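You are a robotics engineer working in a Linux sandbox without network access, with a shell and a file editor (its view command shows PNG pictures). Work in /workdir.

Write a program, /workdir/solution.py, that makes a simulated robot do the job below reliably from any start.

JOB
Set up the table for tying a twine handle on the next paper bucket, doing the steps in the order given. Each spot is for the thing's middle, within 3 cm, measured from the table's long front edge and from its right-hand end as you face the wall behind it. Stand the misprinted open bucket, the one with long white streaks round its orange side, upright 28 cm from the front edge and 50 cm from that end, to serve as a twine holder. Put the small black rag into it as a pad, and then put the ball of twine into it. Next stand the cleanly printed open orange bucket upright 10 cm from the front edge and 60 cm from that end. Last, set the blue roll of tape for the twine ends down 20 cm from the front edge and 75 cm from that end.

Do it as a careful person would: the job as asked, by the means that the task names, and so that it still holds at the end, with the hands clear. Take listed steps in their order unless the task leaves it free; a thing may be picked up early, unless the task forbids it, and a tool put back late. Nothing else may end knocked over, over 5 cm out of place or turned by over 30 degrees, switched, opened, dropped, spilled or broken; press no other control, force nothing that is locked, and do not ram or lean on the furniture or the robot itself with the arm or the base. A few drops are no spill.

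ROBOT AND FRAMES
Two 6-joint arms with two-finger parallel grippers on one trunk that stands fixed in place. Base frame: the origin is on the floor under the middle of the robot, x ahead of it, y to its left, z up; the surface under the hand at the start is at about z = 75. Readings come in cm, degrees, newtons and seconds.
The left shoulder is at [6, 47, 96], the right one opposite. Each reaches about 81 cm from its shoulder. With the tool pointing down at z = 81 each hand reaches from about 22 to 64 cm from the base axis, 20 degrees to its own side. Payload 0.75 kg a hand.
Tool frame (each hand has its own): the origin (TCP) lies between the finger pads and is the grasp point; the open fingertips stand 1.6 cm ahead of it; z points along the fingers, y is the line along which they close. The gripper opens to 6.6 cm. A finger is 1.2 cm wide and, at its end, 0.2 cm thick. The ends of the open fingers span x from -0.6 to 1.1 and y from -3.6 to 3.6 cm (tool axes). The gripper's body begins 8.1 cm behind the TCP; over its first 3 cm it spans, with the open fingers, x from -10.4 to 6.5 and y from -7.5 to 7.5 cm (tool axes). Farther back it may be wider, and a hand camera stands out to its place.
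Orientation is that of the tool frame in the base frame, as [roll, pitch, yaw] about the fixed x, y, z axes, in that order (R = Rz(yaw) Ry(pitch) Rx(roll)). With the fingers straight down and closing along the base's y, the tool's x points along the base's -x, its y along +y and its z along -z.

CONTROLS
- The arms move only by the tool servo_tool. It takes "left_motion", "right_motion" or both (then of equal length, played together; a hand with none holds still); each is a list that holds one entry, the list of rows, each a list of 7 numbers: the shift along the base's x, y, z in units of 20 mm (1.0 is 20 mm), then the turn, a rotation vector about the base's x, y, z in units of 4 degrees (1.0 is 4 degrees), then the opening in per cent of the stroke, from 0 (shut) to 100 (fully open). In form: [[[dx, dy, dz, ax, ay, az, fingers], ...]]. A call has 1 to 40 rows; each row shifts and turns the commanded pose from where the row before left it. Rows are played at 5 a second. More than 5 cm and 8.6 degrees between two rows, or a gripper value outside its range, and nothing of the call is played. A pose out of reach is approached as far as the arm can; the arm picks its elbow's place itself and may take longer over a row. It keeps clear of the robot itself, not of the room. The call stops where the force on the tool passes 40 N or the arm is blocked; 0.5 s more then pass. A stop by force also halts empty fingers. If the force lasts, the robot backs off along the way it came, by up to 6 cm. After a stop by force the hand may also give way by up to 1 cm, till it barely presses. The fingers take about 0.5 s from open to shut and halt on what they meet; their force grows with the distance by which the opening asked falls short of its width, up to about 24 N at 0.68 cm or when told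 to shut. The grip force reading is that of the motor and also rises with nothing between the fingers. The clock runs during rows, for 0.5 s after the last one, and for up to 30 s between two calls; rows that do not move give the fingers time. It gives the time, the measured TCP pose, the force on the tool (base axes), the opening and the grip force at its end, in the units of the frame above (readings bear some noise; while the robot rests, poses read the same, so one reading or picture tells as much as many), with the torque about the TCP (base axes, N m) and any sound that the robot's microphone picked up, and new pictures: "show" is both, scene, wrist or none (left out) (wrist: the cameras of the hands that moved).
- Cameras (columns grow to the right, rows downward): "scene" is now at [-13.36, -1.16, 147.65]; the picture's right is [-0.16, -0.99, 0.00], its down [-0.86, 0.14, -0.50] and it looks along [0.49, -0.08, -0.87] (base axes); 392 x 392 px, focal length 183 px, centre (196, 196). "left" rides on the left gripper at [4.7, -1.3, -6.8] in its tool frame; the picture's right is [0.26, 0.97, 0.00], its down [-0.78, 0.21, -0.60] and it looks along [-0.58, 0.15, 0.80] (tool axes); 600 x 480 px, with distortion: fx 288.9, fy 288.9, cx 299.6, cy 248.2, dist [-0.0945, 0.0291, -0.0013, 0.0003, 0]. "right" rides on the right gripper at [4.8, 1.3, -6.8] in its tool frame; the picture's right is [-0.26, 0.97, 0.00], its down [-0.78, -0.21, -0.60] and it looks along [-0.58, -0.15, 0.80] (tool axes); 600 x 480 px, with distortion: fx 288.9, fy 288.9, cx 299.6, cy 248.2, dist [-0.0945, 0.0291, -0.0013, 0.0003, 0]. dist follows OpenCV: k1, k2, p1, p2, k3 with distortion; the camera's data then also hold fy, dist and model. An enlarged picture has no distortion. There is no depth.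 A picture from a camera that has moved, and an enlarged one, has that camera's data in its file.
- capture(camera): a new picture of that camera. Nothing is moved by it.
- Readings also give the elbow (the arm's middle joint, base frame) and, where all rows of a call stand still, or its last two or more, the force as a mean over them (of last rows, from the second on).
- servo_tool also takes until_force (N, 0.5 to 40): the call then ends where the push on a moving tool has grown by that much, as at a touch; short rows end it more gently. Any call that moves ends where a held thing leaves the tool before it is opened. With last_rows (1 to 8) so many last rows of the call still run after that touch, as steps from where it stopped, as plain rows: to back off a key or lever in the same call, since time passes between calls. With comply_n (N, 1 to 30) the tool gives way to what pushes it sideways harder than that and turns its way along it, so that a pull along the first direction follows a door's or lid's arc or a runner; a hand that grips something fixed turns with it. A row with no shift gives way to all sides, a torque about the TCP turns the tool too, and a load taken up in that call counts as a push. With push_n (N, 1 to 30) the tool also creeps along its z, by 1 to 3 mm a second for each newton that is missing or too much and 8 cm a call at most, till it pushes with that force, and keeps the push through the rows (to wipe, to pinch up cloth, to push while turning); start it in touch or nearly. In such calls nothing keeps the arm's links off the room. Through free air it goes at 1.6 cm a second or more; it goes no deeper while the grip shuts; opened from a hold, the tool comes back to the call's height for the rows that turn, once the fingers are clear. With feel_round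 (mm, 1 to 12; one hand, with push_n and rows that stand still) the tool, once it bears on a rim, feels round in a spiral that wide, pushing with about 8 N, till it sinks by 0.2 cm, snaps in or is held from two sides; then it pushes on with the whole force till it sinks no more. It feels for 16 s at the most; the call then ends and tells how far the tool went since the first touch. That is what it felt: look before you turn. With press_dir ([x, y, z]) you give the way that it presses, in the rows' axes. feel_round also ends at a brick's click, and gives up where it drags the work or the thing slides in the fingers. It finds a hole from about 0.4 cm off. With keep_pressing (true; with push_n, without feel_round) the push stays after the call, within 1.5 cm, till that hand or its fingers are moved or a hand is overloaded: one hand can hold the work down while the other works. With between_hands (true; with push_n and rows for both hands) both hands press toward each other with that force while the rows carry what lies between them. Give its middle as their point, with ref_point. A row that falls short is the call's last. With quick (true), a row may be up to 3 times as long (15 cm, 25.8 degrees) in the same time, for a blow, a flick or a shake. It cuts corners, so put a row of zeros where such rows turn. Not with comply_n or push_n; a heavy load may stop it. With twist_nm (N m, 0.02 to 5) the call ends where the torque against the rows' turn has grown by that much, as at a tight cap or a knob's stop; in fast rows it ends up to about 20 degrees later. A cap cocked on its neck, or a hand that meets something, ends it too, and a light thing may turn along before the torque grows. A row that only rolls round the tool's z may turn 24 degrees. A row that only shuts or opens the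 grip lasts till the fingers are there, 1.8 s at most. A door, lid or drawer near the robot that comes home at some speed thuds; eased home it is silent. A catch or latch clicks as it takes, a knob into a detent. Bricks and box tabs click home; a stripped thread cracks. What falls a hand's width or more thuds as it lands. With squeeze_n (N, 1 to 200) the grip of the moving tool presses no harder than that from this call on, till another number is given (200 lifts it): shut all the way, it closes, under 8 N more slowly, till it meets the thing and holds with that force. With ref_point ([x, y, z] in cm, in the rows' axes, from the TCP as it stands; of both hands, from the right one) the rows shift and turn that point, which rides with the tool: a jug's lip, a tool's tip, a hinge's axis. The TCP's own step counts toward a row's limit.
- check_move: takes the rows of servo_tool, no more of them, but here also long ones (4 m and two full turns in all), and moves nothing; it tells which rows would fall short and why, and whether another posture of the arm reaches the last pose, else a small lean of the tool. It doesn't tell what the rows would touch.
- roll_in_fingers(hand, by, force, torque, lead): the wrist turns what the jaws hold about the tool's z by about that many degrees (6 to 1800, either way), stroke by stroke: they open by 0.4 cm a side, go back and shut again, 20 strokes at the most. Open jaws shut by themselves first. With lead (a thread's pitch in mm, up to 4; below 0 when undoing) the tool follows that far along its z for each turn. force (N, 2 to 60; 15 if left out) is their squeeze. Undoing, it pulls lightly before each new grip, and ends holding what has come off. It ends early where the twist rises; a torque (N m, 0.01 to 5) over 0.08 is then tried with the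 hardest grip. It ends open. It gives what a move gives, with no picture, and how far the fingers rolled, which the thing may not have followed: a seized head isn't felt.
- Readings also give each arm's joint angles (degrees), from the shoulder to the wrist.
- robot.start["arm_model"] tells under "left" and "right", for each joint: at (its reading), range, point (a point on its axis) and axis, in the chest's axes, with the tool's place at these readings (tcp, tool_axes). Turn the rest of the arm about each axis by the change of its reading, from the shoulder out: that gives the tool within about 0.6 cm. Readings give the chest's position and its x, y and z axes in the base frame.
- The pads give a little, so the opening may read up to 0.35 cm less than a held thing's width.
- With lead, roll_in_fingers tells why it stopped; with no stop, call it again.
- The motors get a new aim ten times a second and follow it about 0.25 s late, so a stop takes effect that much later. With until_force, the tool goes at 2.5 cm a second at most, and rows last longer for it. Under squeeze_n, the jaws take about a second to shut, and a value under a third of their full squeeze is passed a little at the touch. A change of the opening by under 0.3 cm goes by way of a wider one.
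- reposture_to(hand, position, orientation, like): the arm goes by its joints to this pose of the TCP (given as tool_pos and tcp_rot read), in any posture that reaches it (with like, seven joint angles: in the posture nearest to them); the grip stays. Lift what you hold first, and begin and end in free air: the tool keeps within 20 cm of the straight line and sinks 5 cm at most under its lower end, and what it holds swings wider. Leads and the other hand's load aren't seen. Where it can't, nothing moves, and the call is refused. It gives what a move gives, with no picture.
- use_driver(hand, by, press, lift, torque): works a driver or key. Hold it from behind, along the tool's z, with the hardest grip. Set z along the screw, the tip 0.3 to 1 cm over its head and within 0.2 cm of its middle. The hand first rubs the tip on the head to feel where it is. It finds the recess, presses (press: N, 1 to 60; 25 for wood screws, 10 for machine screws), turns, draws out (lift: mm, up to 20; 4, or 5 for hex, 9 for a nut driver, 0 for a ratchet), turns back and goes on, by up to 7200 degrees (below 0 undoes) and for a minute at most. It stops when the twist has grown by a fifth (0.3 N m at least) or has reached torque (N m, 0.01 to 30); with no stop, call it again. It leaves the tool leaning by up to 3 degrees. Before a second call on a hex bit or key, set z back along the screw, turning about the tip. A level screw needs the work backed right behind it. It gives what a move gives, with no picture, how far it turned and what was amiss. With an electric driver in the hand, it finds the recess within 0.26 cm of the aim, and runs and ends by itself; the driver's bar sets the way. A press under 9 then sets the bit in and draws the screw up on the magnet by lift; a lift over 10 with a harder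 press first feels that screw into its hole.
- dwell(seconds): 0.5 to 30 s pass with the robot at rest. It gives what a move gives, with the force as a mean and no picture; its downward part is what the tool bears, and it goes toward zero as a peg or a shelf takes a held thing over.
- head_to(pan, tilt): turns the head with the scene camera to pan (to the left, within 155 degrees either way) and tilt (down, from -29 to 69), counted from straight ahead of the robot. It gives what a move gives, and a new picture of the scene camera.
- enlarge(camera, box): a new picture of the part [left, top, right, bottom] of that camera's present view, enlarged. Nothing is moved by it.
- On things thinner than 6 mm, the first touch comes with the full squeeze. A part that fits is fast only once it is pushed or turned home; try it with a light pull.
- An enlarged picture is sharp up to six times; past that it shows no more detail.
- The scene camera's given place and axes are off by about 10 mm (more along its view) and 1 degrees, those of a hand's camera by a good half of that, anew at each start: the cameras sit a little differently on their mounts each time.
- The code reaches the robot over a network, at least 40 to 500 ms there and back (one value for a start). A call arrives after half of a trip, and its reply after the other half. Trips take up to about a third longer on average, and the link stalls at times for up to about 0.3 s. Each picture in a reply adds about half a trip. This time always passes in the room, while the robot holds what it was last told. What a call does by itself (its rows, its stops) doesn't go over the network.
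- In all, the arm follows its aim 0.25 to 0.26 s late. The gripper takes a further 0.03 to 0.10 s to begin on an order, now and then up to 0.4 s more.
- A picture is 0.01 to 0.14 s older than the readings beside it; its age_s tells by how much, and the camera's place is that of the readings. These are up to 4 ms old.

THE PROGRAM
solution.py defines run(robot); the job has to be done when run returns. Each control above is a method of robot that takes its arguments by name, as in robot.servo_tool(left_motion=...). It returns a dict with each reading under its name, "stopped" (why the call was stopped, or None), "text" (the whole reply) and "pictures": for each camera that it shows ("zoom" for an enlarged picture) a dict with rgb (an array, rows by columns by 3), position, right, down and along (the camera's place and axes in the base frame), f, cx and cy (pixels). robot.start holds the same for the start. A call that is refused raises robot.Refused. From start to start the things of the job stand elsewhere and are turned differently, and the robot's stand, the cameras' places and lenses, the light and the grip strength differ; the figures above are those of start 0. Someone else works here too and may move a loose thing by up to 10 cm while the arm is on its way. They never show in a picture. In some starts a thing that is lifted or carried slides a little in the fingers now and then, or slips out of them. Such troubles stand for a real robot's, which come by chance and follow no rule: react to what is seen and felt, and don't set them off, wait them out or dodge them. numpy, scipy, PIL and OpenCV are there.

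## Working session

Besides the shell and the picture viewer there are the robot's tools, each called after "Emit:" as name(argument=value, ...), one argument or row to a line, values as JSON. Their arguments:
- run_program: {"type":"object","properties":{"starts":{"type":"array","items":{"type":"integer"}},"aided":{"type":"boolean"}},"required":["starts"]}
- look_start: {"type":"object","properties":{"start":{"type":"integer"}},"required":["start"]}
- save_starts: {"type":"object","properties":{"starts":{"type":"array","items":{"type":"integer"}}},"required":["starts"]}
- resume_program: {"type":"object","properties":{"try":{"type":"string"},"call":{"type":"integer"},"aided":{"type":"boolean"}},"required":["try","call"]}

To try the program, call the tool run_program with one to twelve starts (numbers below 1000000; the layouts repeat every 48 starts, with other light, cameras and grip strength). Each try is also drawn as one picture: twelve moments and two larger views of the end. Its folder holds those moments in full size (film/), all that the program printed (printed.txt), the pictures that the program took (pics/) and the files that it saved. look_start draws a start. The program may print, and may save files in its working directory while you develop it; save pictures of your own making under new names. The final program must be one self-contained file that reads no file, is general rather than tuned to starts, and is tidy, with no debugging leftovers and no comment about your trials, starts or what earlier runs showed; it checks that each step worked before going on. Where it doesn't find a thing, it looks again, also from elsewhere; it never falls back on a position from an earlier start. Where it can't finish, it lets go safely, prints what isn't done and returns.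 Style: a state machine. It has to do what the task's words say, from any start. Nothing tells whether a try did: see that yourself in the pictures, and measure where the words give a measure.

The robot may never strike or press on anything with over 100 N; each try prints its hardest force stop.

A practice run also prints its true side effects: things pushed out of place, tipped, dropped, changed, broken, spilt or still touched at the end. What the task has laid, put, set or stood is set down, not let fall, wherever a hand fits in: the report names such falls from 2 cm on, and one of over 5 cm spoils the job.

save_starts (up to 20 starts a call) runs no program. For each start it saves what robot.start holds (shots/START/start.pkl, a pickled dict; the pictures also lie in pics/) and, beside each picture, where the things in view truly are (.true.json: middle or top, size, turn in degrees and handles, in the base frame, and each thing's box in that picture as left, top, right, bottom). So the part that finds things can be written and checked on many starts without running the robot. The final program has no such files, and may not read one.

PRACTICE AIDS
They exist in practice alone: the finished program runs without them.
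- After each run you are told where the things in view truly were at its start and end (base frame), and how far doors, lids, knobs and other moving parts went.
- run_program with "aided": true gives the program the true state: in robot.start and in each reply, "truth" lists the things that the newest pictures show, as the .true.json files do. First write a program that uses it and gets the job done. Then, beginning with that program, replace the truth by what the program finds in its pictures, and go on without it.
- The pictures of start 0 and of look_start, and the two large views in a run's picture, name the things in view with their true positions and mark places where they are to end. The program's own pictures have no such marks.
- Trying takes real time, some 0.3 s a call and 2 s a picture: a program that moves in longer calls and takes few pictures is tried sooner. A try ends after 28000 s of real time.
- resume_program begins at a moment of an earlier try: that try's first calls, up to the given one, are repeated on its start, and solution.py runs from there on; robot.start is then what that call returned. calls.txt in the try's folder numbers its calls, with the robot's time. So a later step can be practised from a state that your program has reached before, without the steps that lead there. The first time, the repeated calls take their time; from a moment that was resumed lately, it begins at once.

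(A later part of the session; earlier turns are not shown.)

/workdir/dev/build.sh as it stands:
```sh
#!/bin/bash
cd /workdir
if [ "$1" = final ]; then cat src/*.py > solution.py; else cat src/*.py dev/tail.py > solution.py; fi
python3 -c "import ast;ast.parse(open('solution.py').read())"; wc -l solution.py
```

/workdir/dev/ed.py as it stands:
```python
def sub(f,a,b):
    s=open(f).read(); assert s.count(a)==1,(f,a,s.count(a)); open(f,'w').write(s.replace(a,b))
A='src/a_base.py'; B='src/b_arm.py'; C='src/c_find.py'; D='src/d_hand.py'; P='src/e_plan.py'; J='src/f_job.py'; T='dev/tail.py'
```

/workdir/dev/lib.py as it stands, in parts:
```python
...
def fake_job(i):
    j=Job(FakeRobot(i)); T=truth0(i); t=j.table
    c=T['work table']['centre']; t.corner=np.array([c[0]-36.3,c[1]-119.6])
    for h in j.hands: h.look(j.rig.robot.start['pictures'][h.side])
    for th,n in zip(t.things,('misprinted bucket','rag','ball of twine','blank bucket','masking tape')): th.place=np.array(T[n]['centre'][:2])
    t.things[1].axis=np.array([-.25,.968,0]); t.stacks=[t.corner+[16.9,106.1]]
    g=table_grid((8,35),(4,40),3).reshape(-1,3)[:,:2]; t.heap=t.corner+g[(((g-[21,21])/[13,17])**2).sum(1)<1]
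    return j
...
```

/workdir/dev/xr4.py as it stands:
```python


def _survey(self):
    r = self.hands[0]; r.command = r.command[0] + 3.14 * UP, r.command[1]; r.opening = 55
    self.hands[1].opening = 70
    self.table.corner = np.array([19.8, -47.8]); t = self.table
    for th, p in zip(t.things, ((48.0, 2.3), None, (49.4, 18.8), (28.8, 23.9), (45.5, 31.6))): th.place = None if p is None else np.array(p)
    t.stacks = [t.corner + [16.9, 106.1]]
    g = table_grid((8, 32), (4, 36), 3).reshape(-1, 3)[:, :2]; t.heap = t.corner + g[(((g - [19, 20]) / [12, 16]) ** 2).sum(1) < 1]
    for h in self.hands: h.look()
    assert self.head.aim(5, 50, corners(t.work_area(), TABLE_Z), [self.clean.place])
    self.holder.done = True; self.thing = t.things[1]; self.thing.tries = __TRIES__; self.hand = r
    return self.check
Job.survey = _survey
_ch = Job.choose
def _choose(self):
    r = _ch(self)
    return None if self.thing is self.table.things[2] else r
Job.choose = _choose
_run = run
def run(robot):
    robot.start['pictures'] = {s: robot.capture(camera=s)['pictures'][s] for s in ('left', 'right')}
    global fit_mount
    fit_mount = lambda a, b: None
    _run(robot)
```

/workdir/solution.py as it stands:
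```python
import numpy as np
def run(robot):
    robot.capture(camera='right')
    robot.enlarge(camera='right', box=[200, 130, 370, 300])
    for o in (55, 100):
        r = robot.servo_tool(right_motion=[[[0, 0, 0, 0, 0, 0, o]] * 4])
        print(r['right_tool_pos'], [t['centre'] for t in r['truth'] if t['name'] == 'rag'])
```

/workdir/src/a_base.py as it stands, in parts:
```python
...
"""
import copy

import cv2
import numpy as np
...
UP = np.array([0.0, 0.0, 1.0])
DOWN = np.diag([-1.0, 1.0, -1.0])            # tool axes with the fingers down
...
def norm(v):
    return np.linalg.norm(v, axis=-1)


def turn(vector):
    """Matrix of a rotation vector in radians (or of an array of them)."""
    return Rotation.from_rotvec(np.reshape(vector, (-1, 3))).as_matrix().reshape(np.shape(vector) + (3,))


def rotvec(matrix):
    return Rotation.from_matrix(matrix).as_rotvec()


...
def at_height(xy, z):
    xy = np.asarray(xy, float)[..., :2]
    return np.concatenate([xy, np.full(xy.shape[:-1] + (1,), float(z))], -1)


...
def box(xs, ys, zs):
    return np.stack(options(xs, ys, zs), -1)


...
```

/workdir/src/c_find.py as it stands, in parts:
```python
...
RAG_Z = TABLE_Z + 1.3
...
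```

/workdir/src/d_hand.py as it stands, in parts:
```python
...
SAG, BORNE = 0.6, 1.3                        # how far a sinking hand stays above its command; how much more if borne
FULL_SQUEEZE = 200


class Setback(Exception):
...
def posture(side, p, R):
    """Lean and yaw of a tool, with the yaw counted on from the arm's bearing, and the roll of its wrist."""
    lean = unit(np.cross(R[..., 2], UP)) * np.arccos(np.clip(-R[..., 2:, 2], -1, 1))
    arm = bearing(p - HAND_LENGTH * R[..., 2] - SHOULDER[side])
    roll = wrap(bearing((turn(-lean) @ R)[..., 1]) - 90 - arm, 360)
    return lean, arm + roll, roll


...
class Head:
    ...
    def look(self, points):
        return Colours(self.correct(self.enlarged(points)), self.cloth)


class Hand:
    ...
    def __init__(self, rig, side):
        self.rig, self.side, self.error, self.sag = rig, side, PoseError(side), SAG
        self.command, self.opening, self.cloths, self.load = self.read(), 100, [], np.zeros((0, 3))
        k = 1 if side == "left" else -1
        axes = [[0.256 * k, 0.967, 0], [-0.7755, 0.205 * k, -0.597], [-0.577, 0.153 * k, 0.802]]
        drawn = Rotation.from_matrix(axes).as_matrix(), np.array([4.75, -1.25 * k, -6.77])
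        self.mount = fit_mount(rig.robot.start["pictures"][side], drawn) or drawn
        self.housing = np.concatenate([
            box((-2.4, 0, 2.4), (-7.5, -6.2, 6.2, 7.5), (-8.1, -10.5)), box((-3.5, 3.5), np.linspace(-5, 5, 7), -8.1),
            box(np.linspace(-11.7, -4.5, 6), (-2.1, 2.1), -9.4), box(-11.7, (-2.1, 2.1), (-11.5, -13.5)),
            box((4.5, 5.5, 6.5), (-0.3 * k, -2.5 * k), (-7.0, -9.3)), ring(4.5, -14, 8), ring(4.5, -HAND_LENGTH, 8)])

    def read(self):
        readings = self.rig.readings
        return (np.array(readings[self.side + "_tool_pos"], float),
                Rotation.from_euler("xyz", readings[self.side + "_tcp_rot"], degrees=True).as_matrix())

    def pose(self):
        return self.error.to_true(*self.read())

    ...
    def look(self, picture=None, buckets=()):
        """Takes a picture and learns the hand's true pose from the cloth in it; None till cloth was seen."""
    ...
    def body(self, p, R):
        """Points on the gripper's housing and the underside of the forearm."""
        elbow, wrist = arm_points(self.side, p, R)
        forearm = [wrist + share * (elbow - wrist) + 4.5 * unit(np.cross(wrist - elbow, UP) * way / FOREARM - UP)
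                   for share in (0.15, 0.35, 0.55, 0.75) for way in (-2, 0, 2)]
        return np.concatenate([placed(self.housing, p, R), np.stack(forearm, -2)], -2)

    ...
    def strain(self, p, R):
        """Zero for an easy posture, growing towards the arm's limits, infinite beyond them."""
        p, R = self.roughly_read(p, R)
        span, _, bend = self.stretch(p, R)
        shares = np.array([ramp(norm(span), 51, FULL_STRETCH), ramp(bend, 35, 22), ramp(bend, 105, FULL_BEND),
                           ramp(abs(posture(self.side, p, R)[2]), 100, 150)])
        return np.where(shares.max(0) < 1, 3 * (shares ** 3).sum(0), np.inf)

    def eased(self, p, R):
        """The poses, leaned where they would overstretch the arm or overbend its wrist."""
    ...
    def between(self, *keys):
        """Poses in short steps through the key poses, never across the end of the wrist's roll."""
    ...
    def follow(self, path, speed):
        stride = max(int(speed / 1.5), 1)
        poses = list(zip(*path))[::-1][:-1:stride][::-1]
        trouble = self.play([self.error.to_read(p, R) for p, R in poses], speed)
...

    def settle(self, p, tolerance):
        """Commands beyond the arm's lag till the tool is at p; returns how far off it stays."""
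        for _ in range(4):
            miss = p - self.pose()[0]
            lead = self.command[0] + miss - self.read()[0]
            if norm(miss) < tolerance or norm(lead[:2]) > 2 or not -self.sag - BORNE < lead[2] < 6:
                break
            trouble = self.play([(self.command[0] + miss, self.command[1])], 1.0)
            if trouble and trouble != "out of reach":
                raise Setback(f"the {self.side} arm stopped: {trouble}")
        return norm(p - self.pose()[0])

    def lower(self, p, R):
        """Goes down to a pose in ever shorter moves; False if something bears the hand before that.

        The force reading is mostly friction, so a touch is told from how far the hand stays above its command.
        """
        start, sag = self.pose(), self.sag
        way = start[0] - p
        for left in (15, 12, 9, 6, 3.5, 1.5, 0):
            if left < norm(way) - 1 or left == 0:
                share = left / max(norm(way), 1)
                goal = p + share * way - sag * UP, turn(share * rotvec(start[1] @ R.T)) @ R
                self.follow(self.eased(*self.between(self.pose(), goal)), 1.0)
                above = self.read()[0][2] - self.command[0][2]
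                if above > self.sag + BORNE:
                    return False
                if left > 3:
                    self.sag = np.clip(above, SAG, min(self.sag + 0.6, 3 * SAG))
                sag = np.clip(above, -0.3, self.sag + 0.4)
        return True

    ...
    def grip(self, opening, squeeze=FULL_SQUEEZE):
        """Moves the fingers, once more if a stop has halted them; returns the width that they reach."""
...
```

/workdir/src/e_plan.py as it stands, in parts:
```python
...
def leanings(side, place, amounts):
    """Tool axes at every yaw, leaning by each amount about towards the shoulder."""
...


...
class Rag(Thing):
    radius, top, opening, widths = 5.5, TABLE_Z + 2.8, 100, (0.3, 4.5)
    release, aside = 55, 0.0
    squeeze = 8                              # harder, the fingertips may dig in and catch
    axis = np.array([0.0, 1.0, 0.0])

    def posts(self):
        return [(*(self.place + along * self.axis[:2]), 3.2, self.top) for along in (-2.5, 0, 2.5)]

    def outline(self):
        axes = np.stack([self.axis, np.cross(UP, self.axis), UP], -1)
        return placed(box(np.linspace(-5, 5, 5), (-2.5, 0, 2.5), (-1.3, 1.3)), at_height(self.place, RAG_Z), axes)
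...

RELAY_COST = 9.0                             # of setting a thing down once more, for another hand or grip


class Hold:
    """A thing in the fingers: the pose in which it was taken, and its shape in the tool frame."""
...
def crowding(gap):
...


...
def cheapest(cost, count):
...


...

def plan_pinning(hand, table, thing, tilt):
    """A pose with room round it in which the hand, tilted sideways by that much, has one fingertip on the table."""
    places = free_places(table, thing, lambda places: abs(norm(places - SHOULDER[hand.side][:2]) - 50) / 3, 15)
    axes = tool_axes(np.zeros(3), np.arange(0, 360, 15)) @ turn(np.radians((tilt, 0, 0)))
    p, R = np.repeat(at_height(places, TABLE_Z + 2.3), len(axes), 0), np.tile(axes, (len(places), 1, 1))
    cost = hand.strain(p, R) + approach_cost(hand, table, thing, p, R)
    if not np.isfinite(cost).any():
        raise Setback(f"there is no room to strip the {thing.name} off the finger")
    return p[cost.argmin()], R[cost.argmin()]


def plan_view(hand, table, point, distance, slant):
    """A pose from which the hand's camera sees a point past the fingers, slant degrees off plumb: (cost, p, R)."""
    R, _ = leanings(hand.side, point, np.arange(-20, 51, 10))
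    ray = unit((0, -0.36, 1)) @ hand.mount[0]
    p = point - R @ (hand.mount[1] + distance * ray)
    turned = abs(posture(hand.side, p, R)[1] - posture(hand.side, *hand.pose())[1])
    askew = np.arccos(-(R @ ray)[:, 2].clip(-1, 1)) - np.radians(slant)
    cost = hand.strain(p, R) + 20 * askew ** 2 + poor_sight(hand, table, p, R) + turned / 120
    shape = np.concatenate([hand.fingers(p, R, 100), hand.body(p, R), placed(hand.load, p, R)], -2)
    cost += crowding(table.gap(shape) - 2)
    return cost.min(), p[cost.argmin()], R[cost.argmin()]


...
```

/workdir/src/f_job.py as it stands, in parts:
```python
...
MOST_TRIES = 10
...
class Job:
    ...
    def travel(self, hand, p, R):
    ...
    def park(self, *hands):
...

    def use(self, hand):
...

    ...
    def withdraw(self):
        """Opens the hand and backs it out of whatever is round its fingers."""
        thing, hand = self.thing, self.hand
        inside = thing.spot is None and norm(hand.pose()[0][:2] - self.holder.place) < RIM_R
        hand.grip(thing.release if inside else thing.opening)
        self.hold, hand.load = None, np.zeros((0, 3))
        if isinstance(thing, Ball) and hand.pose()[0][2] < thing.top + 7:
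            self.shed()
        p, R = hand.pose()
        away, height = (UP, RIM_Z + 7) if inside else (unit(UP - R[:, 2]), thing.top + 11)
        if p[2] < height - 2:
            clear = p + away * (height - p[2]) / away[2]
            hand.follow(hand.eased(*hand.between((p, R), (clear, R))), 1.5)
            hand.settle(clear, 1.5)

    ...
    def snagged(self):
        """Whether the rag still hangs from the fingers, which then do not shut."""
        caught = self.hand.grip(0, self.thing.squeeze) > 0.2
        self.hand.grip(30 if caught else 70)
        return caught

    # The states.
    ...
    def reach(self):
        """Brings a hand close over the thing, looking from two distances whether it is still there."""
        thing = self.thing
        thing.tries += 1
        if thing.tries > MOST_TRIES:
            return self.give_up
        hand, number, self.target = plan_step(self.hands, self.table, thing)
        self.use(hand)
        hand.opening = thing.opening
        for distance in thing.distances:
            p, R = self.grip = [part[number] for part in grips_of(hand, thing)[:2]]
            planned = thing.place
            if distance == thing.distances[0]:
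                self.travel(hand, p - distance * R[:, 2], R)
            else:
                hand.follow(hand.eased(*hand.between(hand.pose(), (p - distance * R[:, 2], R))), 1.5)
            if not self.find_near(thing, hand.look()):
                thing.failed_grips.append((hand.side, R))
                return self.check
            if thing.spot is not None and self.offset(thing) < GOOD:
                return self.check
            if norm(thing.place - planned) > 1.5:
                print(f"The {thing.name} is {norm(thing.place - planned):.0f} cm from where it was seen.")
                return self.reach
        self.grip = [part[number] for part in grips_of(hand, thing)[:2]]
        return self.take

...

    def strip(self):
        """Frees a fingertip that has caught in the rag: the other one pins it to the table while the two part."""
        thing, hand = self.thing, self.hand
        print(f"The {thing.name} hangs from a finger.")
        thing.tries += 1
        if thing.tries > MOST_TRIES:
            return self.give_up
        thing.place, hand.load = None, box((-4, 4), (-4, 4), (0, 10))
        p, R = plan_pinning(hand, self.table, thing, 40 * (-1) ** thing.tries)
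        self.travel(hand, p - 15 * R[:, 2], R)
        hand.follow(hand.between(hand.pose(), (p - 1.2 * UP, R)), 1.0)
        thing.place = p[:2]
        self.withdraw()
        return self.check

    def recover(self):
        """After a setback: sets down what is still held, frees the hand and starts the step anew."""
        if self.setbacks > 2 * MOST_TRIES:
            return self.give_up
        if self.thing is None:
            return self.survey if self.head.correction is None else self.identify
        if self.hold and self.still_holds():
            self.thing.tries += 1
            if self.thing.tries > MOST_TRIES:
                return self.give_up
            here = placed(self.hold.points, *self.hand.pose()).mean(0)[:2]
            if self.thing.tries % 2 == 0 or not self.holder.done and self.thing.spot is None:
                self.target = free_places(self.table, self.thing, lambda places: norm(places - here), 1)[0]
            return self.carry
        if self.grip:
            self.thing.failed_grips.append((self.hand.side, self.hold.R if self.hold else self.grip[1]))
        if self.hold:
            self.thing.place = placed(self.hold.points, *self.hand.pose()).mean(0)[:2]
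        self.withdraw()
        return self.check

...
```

View /workdir/dev/m1.png

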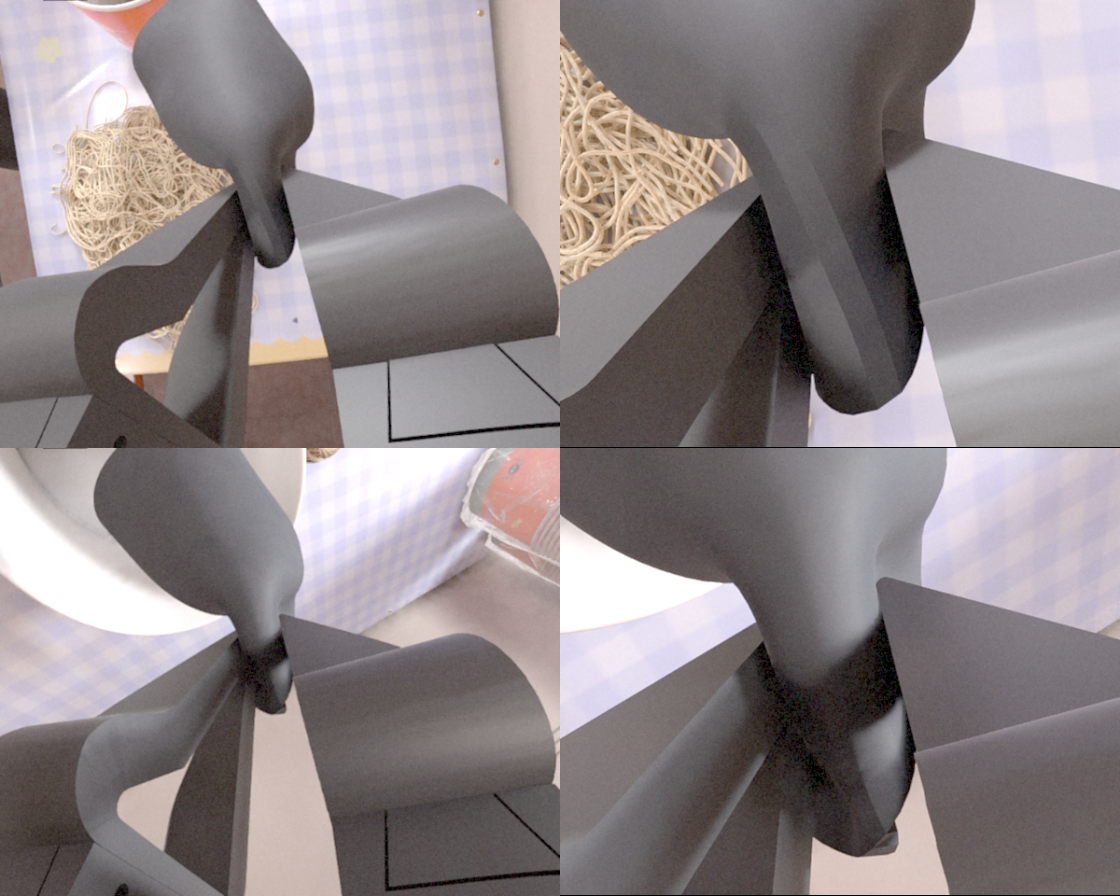

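```bash
cd /workdir && cat > dev/e1.py <<'E'
exec(open('dev/ed.py').read())
s=open(P).read(); a=s.index('def plan_pinning('); b=s.index('def plan_view(')
s=s[:a]+'''def plan_meeting(giver, taker, place):
    """Poses of both hands, well apart, in which one grips from the side what hangs from the other at that place."""
    choices = []
    for hand, p, leans in ((giver, place, (0, 20)), (taker, place - 5.5 * UP, (55, 70))):
        R, _ = leanings(hand.side, p, leans)
        p = np.tile(p, (len(R), 1))
        cost = hand.strain(p, R) + 20 * R[:, 2, 1] ** 2
        choices.append([(cost[i], p[i], R[i], hand.body(p[i], R[i])) for i in cheapest(cost, 40)])

    def cost_of(pair):
        (cost, _, R, body), (other_cost, _, other_R, other_body) = pair
        gap = norm(body[:, None] - other_body).min()
        return cost + other_cost + crowding(gap / 2 - 1) - 5 * (R[:, 1] @ other_R[:, 1]) ** 2

    return [choice[1:3] for choice in min(itertools.product(*choices), key=cost_of)]


'''+s[b:]
s=s.replace('squeeze = 8  ','squeeze = 6  ')
open(P,'w').write(s)
sub(A,'import copy\n','import copy\nimport itertools\n')
s=open(J).read(); a=s.index('    def strip(self):'); b=s.index('    def recover(self):')
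s=s[:a]+'''    def strip(self):
        """Frees a fingertip that has caught in the rag: the other hand takes the rag off it and carries it on."""
        thing, giver = self.thing, self.hand
        taker = next(hand for hand in self.hands if hand is not giver)
        print(f"The {thing.name} hangs from a finger.")
        thing.tries += 1
        if thing.tries > MOST_TRIES:
            return self.give_up
        (p, R), (q, S) = plan_meeting(giver, taker, MEETING)
        thing.place, giver.load, taker.opening = None, HANGING, 100
        self.travel(giver, p, R)
        giver.look()
        self.travel(taker, q - 12 * S[:, 2], S)
        taker.follow(taker.between(taker.pose(), (q, S)), 1.0)
        taker.settle(q, 0.5)
        if taker.grip(0) > thing.widths[0]:
            giver.opening = 50
            giver.follow(giver.eased(*giver.between(giver.pose(), (p - 10 * R[:, 2], R))), 1.0)
        if taker.grip(0, thing.squeeze) < thing.widths[0]:
            taker.follow(taker.between(taker.pose(), (q - 12 * S[:, 2], S)), 1.5)
            self.park(taker)
            return self.check
        giver.load, taker.load = NOTHING, HANGING
        self.use(taker)
        self.hold, self.target = Hold(HANGING), None
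        return self.carry

'''+s[b:]
open(J,'w').write(s)
E
python3 dev/e1.py; cat > dev/m2.py <<'E'
exec(open('/workdir/dev/lib.py').read())
j=fake_job(23)
for M in ((36,0,106),(40,0,104),(33,0,106)):
  for g,t in (j.hands,j.hands[::-1]):
    t0=time.time(); (p,R),(q,S)=plan_meeting(g,t,np.array(M,float))
    d=lambda h,p,R:(lambda l,y,r:f'lean{np.degrees(norm(l)):.0f} z{R[:,2]} y{R[:,1]} roll{r:.0f} strain{h.strain(p[None],R[None])[0]:.1f} low{h.body(p,R)[:,2].min():.0f}')(*posture(h.side,p,R))
    print(M,g.side,d(g,p,R),'|',d(t,q,S),'gap',norm(g.body(p,R)[:,None]-t.body(q,S)).min().round(1),'back',t.strain((q-12*S[:,2])[None],S[None]),g.strain((p-10*R[:,2])[None],R[None]),round(time.time()-t0,1))
E
python3 dev/m2.py
```

```text
(36, 0, 106) right lean20 z[ 0.18  0.29 -0.94] y[-0.96  0.27 -0.1 ] roll18 strain1.2 low110 | lean70 z[-0.12 -0.93 -0.34] y[-0.98  0.17 -0.12] roll116 strain0.3 low93 gap 6.8 back [0.01] [inf] 0.6
(36, 0, 106) left lean20 z[ 0.18 -0.29 -0.94] y[0.96 0.27 0.1 ] roll-18 strain2.1 low110 | lean70 z[-0.12  0.93 -0.34] y[0.98 0.17 0.12] roll-116 strain0.2 low93 gap 6.8 back [0.] [inf] 0.3
(40, 0, 104) right lean20 z[ 0.2   0.28 -0.94] y[-0.95  0.28 -0.12] roll21 strain2.1 low108 | lean70 z[-0.07 -0.94 -0.34] y[-0.97  0.13 -0.18] roll114 strain0.2 low91 gap 6.6 back [0.01] [inf] 0.3Traceback (most recent call last):
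  File "/workdir/dev/m2.py", line 5, in <module>
    t0=time.time(); (p,R),(q,S)=plan_meeting(g,t,np.array(M,float))
                                ~~~~~~~~~~~~^^^^^^^^^^^^^^^^^^^^^^^
  File "/workdir/src/e_plan.py", line 356, in plan_meeting
    return [choice[1:3] for choice in min(itertools.product(*choices), key=cost_of)]
                                      ~~~^^^^^^^^^^^^^^^^^^^^^^^^^^^^^^^^^^^^^^^^^^
ValueError: min() iterable argument is empty
```

```bash
cd /workdir && cat > dev/e1.py <<'E'
exec(open('dev/ed.py').read())
sub(P,'''def plan_meeting(giver, taker, place):
    """Poses of both hands, well apart, in which one grips from the side what hangs from the other at that place."""
    choices = []
    for hand, p, leans in ((giver, place, (0, 20)), (taker, place - 5.5 * UP, (55, 70))):
''','''def plan_meeting(giver, taker):
    """Poses of both hands, well apart and over the buckets, in which one grips what hangs from the other."""
    choices = []
    for hand, p, leans in ((giver, MEETING, (25, 35)), (taker, MEETING - 5.5 * UP, (55, 70))):
''')
sub(P,'''RELAY_COST = 9.0                             # of setting a thing down once more, for another hand or grip
''','''RELAY_COST = 9.0                             # of setting a thing down once more, for another hand or grip
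MEETING = np.array([34.0, 0.0, 106.0])       # where one hand can take something from the other
''')
E
python3 dev/e1.py; sed -i 's/^for M in .*/for M in (MEETING,):/; s/plan_meeting(g,t,np.array(M,float))/plan_meeting(g,t)/; s/p-10\*R/p-7*R/' dev/m2.py; python3 dev/m2.py; sed -n '/class Hold/,/def crowding/p' src/e_plan.py
```

```text
[ 34.   0. 106.] right lean25 z[ 0.22  0.36 -0.91] y[-0.95  0.28 -0.11] roll16 strain0.1 low109 | lean70 z[-0.15 -0.93 -0.34] y[-0.98  0.19 -0.09] roll118 strain0.3 low93 gap 7.3 back [0.02] [0.48] 0.4
[ 34.   0. 106.] left lean35 z[ 0.29 -0.49 -0.82] y[0.86 0.5  0.01] roll-1 strain0.0 low108 | lean70 z[-0.15  0.93 -0.34] y[0.98 0.19 0.09] roll-118 strain0.2 low93 gap 8.0 back [0.] [0.] 0.4
class Hold:
    """A thing in the fingers: the pose in which it was taken, and its shape in the tool frame."""

    def __init__(self, thing, p, R):
        self.thing, self.p, self.R = thing, p, R
        self.arm = p - at_height(thing.place, 0)
        self.points = (thing.outline() - p) @ R

    def standing_at(self, places, turns):
        """Poses that put the thing at those places (z: its height over the table), turned by those degrees."""
        spin = turn(np.outer(np.radians(turns), UP))
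        return places + spin @ self.arm, spin @ self.R


def crowding(gap):
```

```bash
cd /workdir && cat > dev/e1.py <<'E'
exec(open('dev/ed.py').read())
sub(D,'''    def settle(self, p, tolerance):''','''    def go(self, p, R, speed):
        self.follow(self.eased(*self.between(self.pose(), (p, R))), speed)

    def settle(self, p, tolerance):''')
sub(D,'''                goal = p + share * way - sag * UP, turn(share * rotvec(start[1] @ R.T)) @ R
                self.follow(self.eased(*self.between(self.pose(), goal)), 1.0)
''','''                self.go(p + share * way - sag * UP, turn(share * rotvec(start[1] @ R.T)) @ R, 1.0)
''')
sub(J,'hand.follow(hand.eased(*hand.between((p, R), (clear, R))), 1.5)','hand.go(clear, R, 1.5)')
sub(J,'hand.follow(hand.eased(*hand.between(hand.pose(), (p - distance * R[:, 2], R))), 1.5)','hand.go(p - distance * R[:, 2], R, 1.5)')
sub(J,'''        caught = self.hand.grip(0, self.thing.squeeze) > 0.2
        self.hand.grip(30 if caught else 70)
        return caught
''','''        if self.hand.grip(0, self.thing.squeeze) > self.thing.widths[0]:
            return True
        self.hand.grip(70)
        return False
''')
sub(P,'100, (0.3, 4.5)','100, (0.2, 4.5)')
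s=open(J).read(); a=s.index('        (p, R), (q, S) = plan_meeting'); b=s.index('    def recover(self):')
s=s[:a]+'''        (p, R), (q, S) = plan_meeting(giver, taker)
        thing.place, giver.load = None, box((-5, 5), (-3, 3), (0, 10))
        self.travel(giver, p, R)
        giver.load, taker.opening = NO_LOAD, 100
        self.travel(taker, q - 12 * S[:, 2], S)
        taker.go(q, S, 1.0)
        taker.settle(q, 0.5)
        if taker.grip(0) > thing.widths[0]:
            giver.grip(50)
            giver.go(p - 7 * R[:, 2], R, 1.0)
        taker.go(q - 12 * S[:, 2], S, 1.5)
        if taker.grip(0, thing.squeeze) < thing.widths[0]:
            self.park(taker)
            return self.check
        self.use(taker)
        thing.place, thing.axis = q[:2], DOWN[:, 0]
        self.hold, self.target = Hold(thing, at_height(q, RAG_Z + 3), DOWN), None
        taker.load = self.hold.points
        return self.carry

'''+s[b:]
s=s.replace('np.zeros((0, 3))','NO_LOAD')
open(J,'w').write(s)
sub(D,'[], np.zeros((0, 3))','[], NO_LOAD')
sub(D,'FULL_SQUEEZE = 200\n','FULL_SQUEEZE = 200\nNO_LOAD = np.zeros((0, 3))\n')
E
python3 dev/e1.py; dev/build.sh; sed 's/__TRIES__/7/' dev/xr4.py >> solution.py
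```

```text
1746 solution.py
```

Emit:
resume_program(
  try="026_start71",
  call=55,
  aided=true,
)

```text
start 71: the program ran to its end; ended at 142 s after 24 calls; force stops 1, the hardest at 40 N; side effects: rag is still touched; picture: runs/035_start71/film.png
truly, at the start (base frame, cm): misprinted bucket middle [33.6, 3.0, 82.2], turned 7.0 degrees; work table middle [56.4, 71.4, 37.5], turned -90.0 degrees; rag middle [60.3, -23.0, 76.3], its own corners [[58.6, -18.7, 76.4], [61.0, -28.3, 76.4], [60.5, -27.7, 75.3], [58.1, -18.0, 75.3]], 33% lying open; ball of twine middle [49.8, 18.3, 78.6], turned -157.0 degrees; blank bucket middle [29.1, 23.4, 82.2], turned 89.0 degrees; masking tape middle [45.9, 31.1, 76.2], turned 103.0 degrees; twine length middle [34.3, -20.1, 77.3]; twine length middle [35.1, -11.6, 75.1]; twine length middle [33.2, -19.3, 76.7]; twine length middle [38.3, -16.6, 76.8]; twine length middle [33.3, -19.5, 76.6]; twine length middle [33.4, -19.6, 76.5]; twine length middle [33.3, -19.6, 76.4]; twine length middle [38.3, -14.2, 75.8]; twine length middle [37.6, -18.6, 76.8]; twine length middle [37.4, -18.9, 76.7]
truly, at the end (base frame, cm): misprinted bucket middle [48.2, 2.0, 82.2], turned 7.0 degrees; work table middle [56.4, 71.4, 37.5], turned -90.0 degrees; rag middle [27.9, 35.6, 112.4], its own corners [[33.5, 33.9, 110.9], [28.2, 33.4, 112.4], [28.2, 34.8, 118.7], [33.6, 34.6, 110.2]], 18% lying open; ball of twine middle [49.8, 18.3, 78.6], turned -157.0 degrees; blank bucket middle [29.1, 23.4, 82.2], turned 89.0 degrees; masking tape middle [45.9, 31.1, 76.2], turned 103.0 degrees; twine length middle [37.6, -35.1, 77.1]; twine length middle [35.8, -29.1, 76.9]; twine length middle [35.6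, -28.6, 76.9]; twine length middle [39.7, -37.0, 77.1]; twine length middle [39.0, -37.6, 76.5]; twine length middle [35.9, -27.1, 76.8]; twine length middle [35.5, -27.8, 76.4]; twine length middle [35.9, -27.4, 76.5]; twine length middle [36.5, -29.1, 76.2]; twine length middle [35.8, -26.6, 76.7]
The rag hangs from a finger.
Setback: the left arm stopped: stopped in row 7 (right hand): the force on the tool passed its limit at 40 N (the readings are from after the stop); the commanded pose is now the measured one.
The rag is in the holder.
Not done: the ball of twine is not in its place.
Not done: the clean bucket is not in its place.
Not done: the tape is not in its place.
```

```bash
cd /workdir; grep -v "find \(ball\|tape\|mis\|clean\)" runs/035*/dev.txt | cut -c1-150 | head -50
```

```text
1   look r innov[-0.01 -0.   -0.02] [-2.5   0.92  1.86]
2   look l innov[ 0.34 -0.14  0.15] [-0.5  -0.09 -5.97]
4 STATE check rag {'at': 4, 'centre': [49.4, 0.8, 86.6], 'corners': [[55.4, -1.3, 86.9], [54.9, 0.3, 84.6], [44.7, 2.8, 84.9], [43.8, -1.3, 86.1]]}
5    MOVED rag [49.4, 0.8, 86.6] 4 [49.5, 2.0, 87.2]
5   r p[48.67  1.43 94.27] ln26 yw-0 lag[ 0.05  0.07 -2.6 ] F[11.0, 13.2, 0.0] w0.46 t99.3 HELD[ 1.15 -1.91  6.78] z87.2 tlNone {'squeeze_n': 6} 
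6    MOVED rag [49.5, 2.0, 87.2] 5 [35.6, 1.3, 97.4]
6   r p[ 34.48   0.47 104.3 ] ln24 yw75 lag[ 0.53  0.44 -1.71] F[13.5, 19.8, 5.1] w0.46 t102.6 HELD[ 1.82 -0.53  6.78] z97.4 tlNone  
7   l p[ 35.74  11.49 104.5 ] ln69 yw76 lag[-0.07  0.36 -0.11] F[-7.8, 4.2, 1.3] w6.6 t107.5   
8    MOVED rag [35.4, 1.2, 97.5] 7 [35.3, 0.9, 97.5]
8   l p[ 33.82   0.35 100.13] ln68 yw76 lag[-0.18  0.35 -0.37] F[-8.8, 9.1, 0.5] w6.6 t112.0   
9   l p[ 34.1   -0.01 100.55] ln69 yw76 lag[-0.07  0.35 -0.32] F[-11.1, 11.1, -0.2] w6.6 t113.1   
10    MOVED rag [35.3, 0.9, 97.5] 9 [34.6, 1.3, 97.9]
10   l p[ 34.4    0.04 100.6 ] ln69 yw77 lag[ 0.23  0.4  -0.27] F[-7.6, 10.5, 2.7] w0.46 t114.7  {'squeeze_n': 200} 
11   r p[ 33.61   0.77 104.55] ln25 yw76 lag[-0.35  0.75 -1.46] F[4.1, 11.0, -0.2] w3.22 t116.1  {'squeeze_n': 200} 
12    MOVED rag [34.7, 1.2, 98.1] 11 [34.3, 0.6, 99.5]
12   r p[ 32.51  -0.9  106.86] ln20 yw77 lag[ 0.06  1.63 -5.55] F[6.8, 17.2, -22.3] w3.22 t119.3   
13    MOVED rag [34.3, 0.6, 99.5] 12 [33.4, 4.5, 102.1]
13    TEXT ['stops so far: 1, the hardest at 40 N', 'stopped in row 7 (right hand): the force on the tool passed its limit at 40 N (the readings are f
13   l p[ 33.51   3.17 103.79] ln71 yw76 lag[0. 0. 0.] F[-11.1, 9.4, -0.6] w0.46 t121.3   stopped in row 7 (right hand): the force on the tool passed 
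13 STATE recover rag {'at': 13, 'centre': [33.4, 4.5, 102.1], 'corners': [[36.4, 6.7, 102.0], [35.2, 10.0, 104.6], [30.7, -0.4, 100.7], [31.3, -1.2, 1
13    before release {'at': 13, 'centre': [33.4, 4.5, 102.1], 'corners': [[36.4, 6.7, 102.0], [35.2, 10.0, 104.6], [30.7, -0.4, 100.7], [31.3, -1.2, 1
14    MOVED rag [33.4, 4.5, 102.1] 13 [33.7, 4.4, 102.1]
14    TEXT ['stops so far: 1, the hardest at 40 N']
14   r p[ 31.64  -0.21 108.06] ln22 yw78 lag[-0.82  2.33 -4.32] F[-4.2, -5.5, 0.9] w6.58 t122.7  {'squeeze_n': 200} 
14 STATE check rag {'at': 14, 'centre': [33.7, 4.4, 102.1], 'corners': [[36.4, 7.5, 101.9], [35.4, 9.9, 104.6], [31.2, -0.6, 100.6], [31.7, -1.4, 100.
15    TEXT ['stops so far: 1, the hardest at 40 N']
15   r p[ 31.66  -0.21 107.86] ln22 yw78 lag[-0.8   2.33 -4.53] F[-4.9, -7.4, -2.3] w0.0 t127.9 HELD[-2.36 -0.98  7.15] z102.1 tlNone {'squeeze_n': 6}
16    TEXT ['stops so far: 1, the hardest at 40 N']
16   r p[ 31.66  -0.2  107.86] ln22 yw78 lag[-0.8   2.34 -4.53] F[-3.9, -7.1, -2.2] w4.6 t129.5  {'squeeze_n': 200} 
17    TEXT ['stops so far: 1, the hardest at 40 N']
17   r p[ 29.51 -35.48 103.6 ] ln7 yw2 lag[-0.51  2.51 -4.4 ] F[12.3, 5.1, 2.1] w4.6 t134.2   
18    MOVED rag [33.7, 4.2, 102.2] 17 [47.2, 11.4, 95.8]
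18    TEXT ['stops so far: 1, the hardest at 40 N']
18   l p[47.14  9.2  96.6 ] ln31 yw75 lag[-0.27 -0.32  0.06] F[-15.4, 10.0, -2.3] w0.46 t136.3 HELD[-2.24  0.55 -0.42] z95.8 tlNone  
19   look l innov[ 0.32  1.27 -0.17] [ 0.39  0.25 -0.02]
19     floor_patch (36.400000000000006, array([-3.71, -0.19]))
19 STATE choose rag {'at': 19, 'centre': [47.2, 11.4, 95.8], 'corners': [[49.3, 16.3, 92.3], [48.6, 16.3, 93.3], [45.9, 6.2, 98.1], [47.1, 5.7, 98.2]]
20    TEXT ['stops so far: 1, the hardest at 40 N']
20   r p[ 29.14 -35.62 103.14] ln7 yw2 lag[-0.88  2.36 -4.87] F[2.1, 2.2, -9.1] w4.6 t138.0   
21    MOVED rag [47.3, 11.4, 95.8] 20 [27.9, 35.6, 112.4]
21    TEXT ['stops so far: 1, the hardest at 40 N']
21   l p[ 26.44  35.29 112.4 ] ln2 yw0 lag[ 0.43 -0.71  0.4 ] F[7.1, -6.3, 4.3] w0.44 t141.7 HELD[-1.46  0.31 -0.06] z112.4 tlNone  
22 END [ 19.8 -47.8] [array([36.7, 58.3])] 66
```

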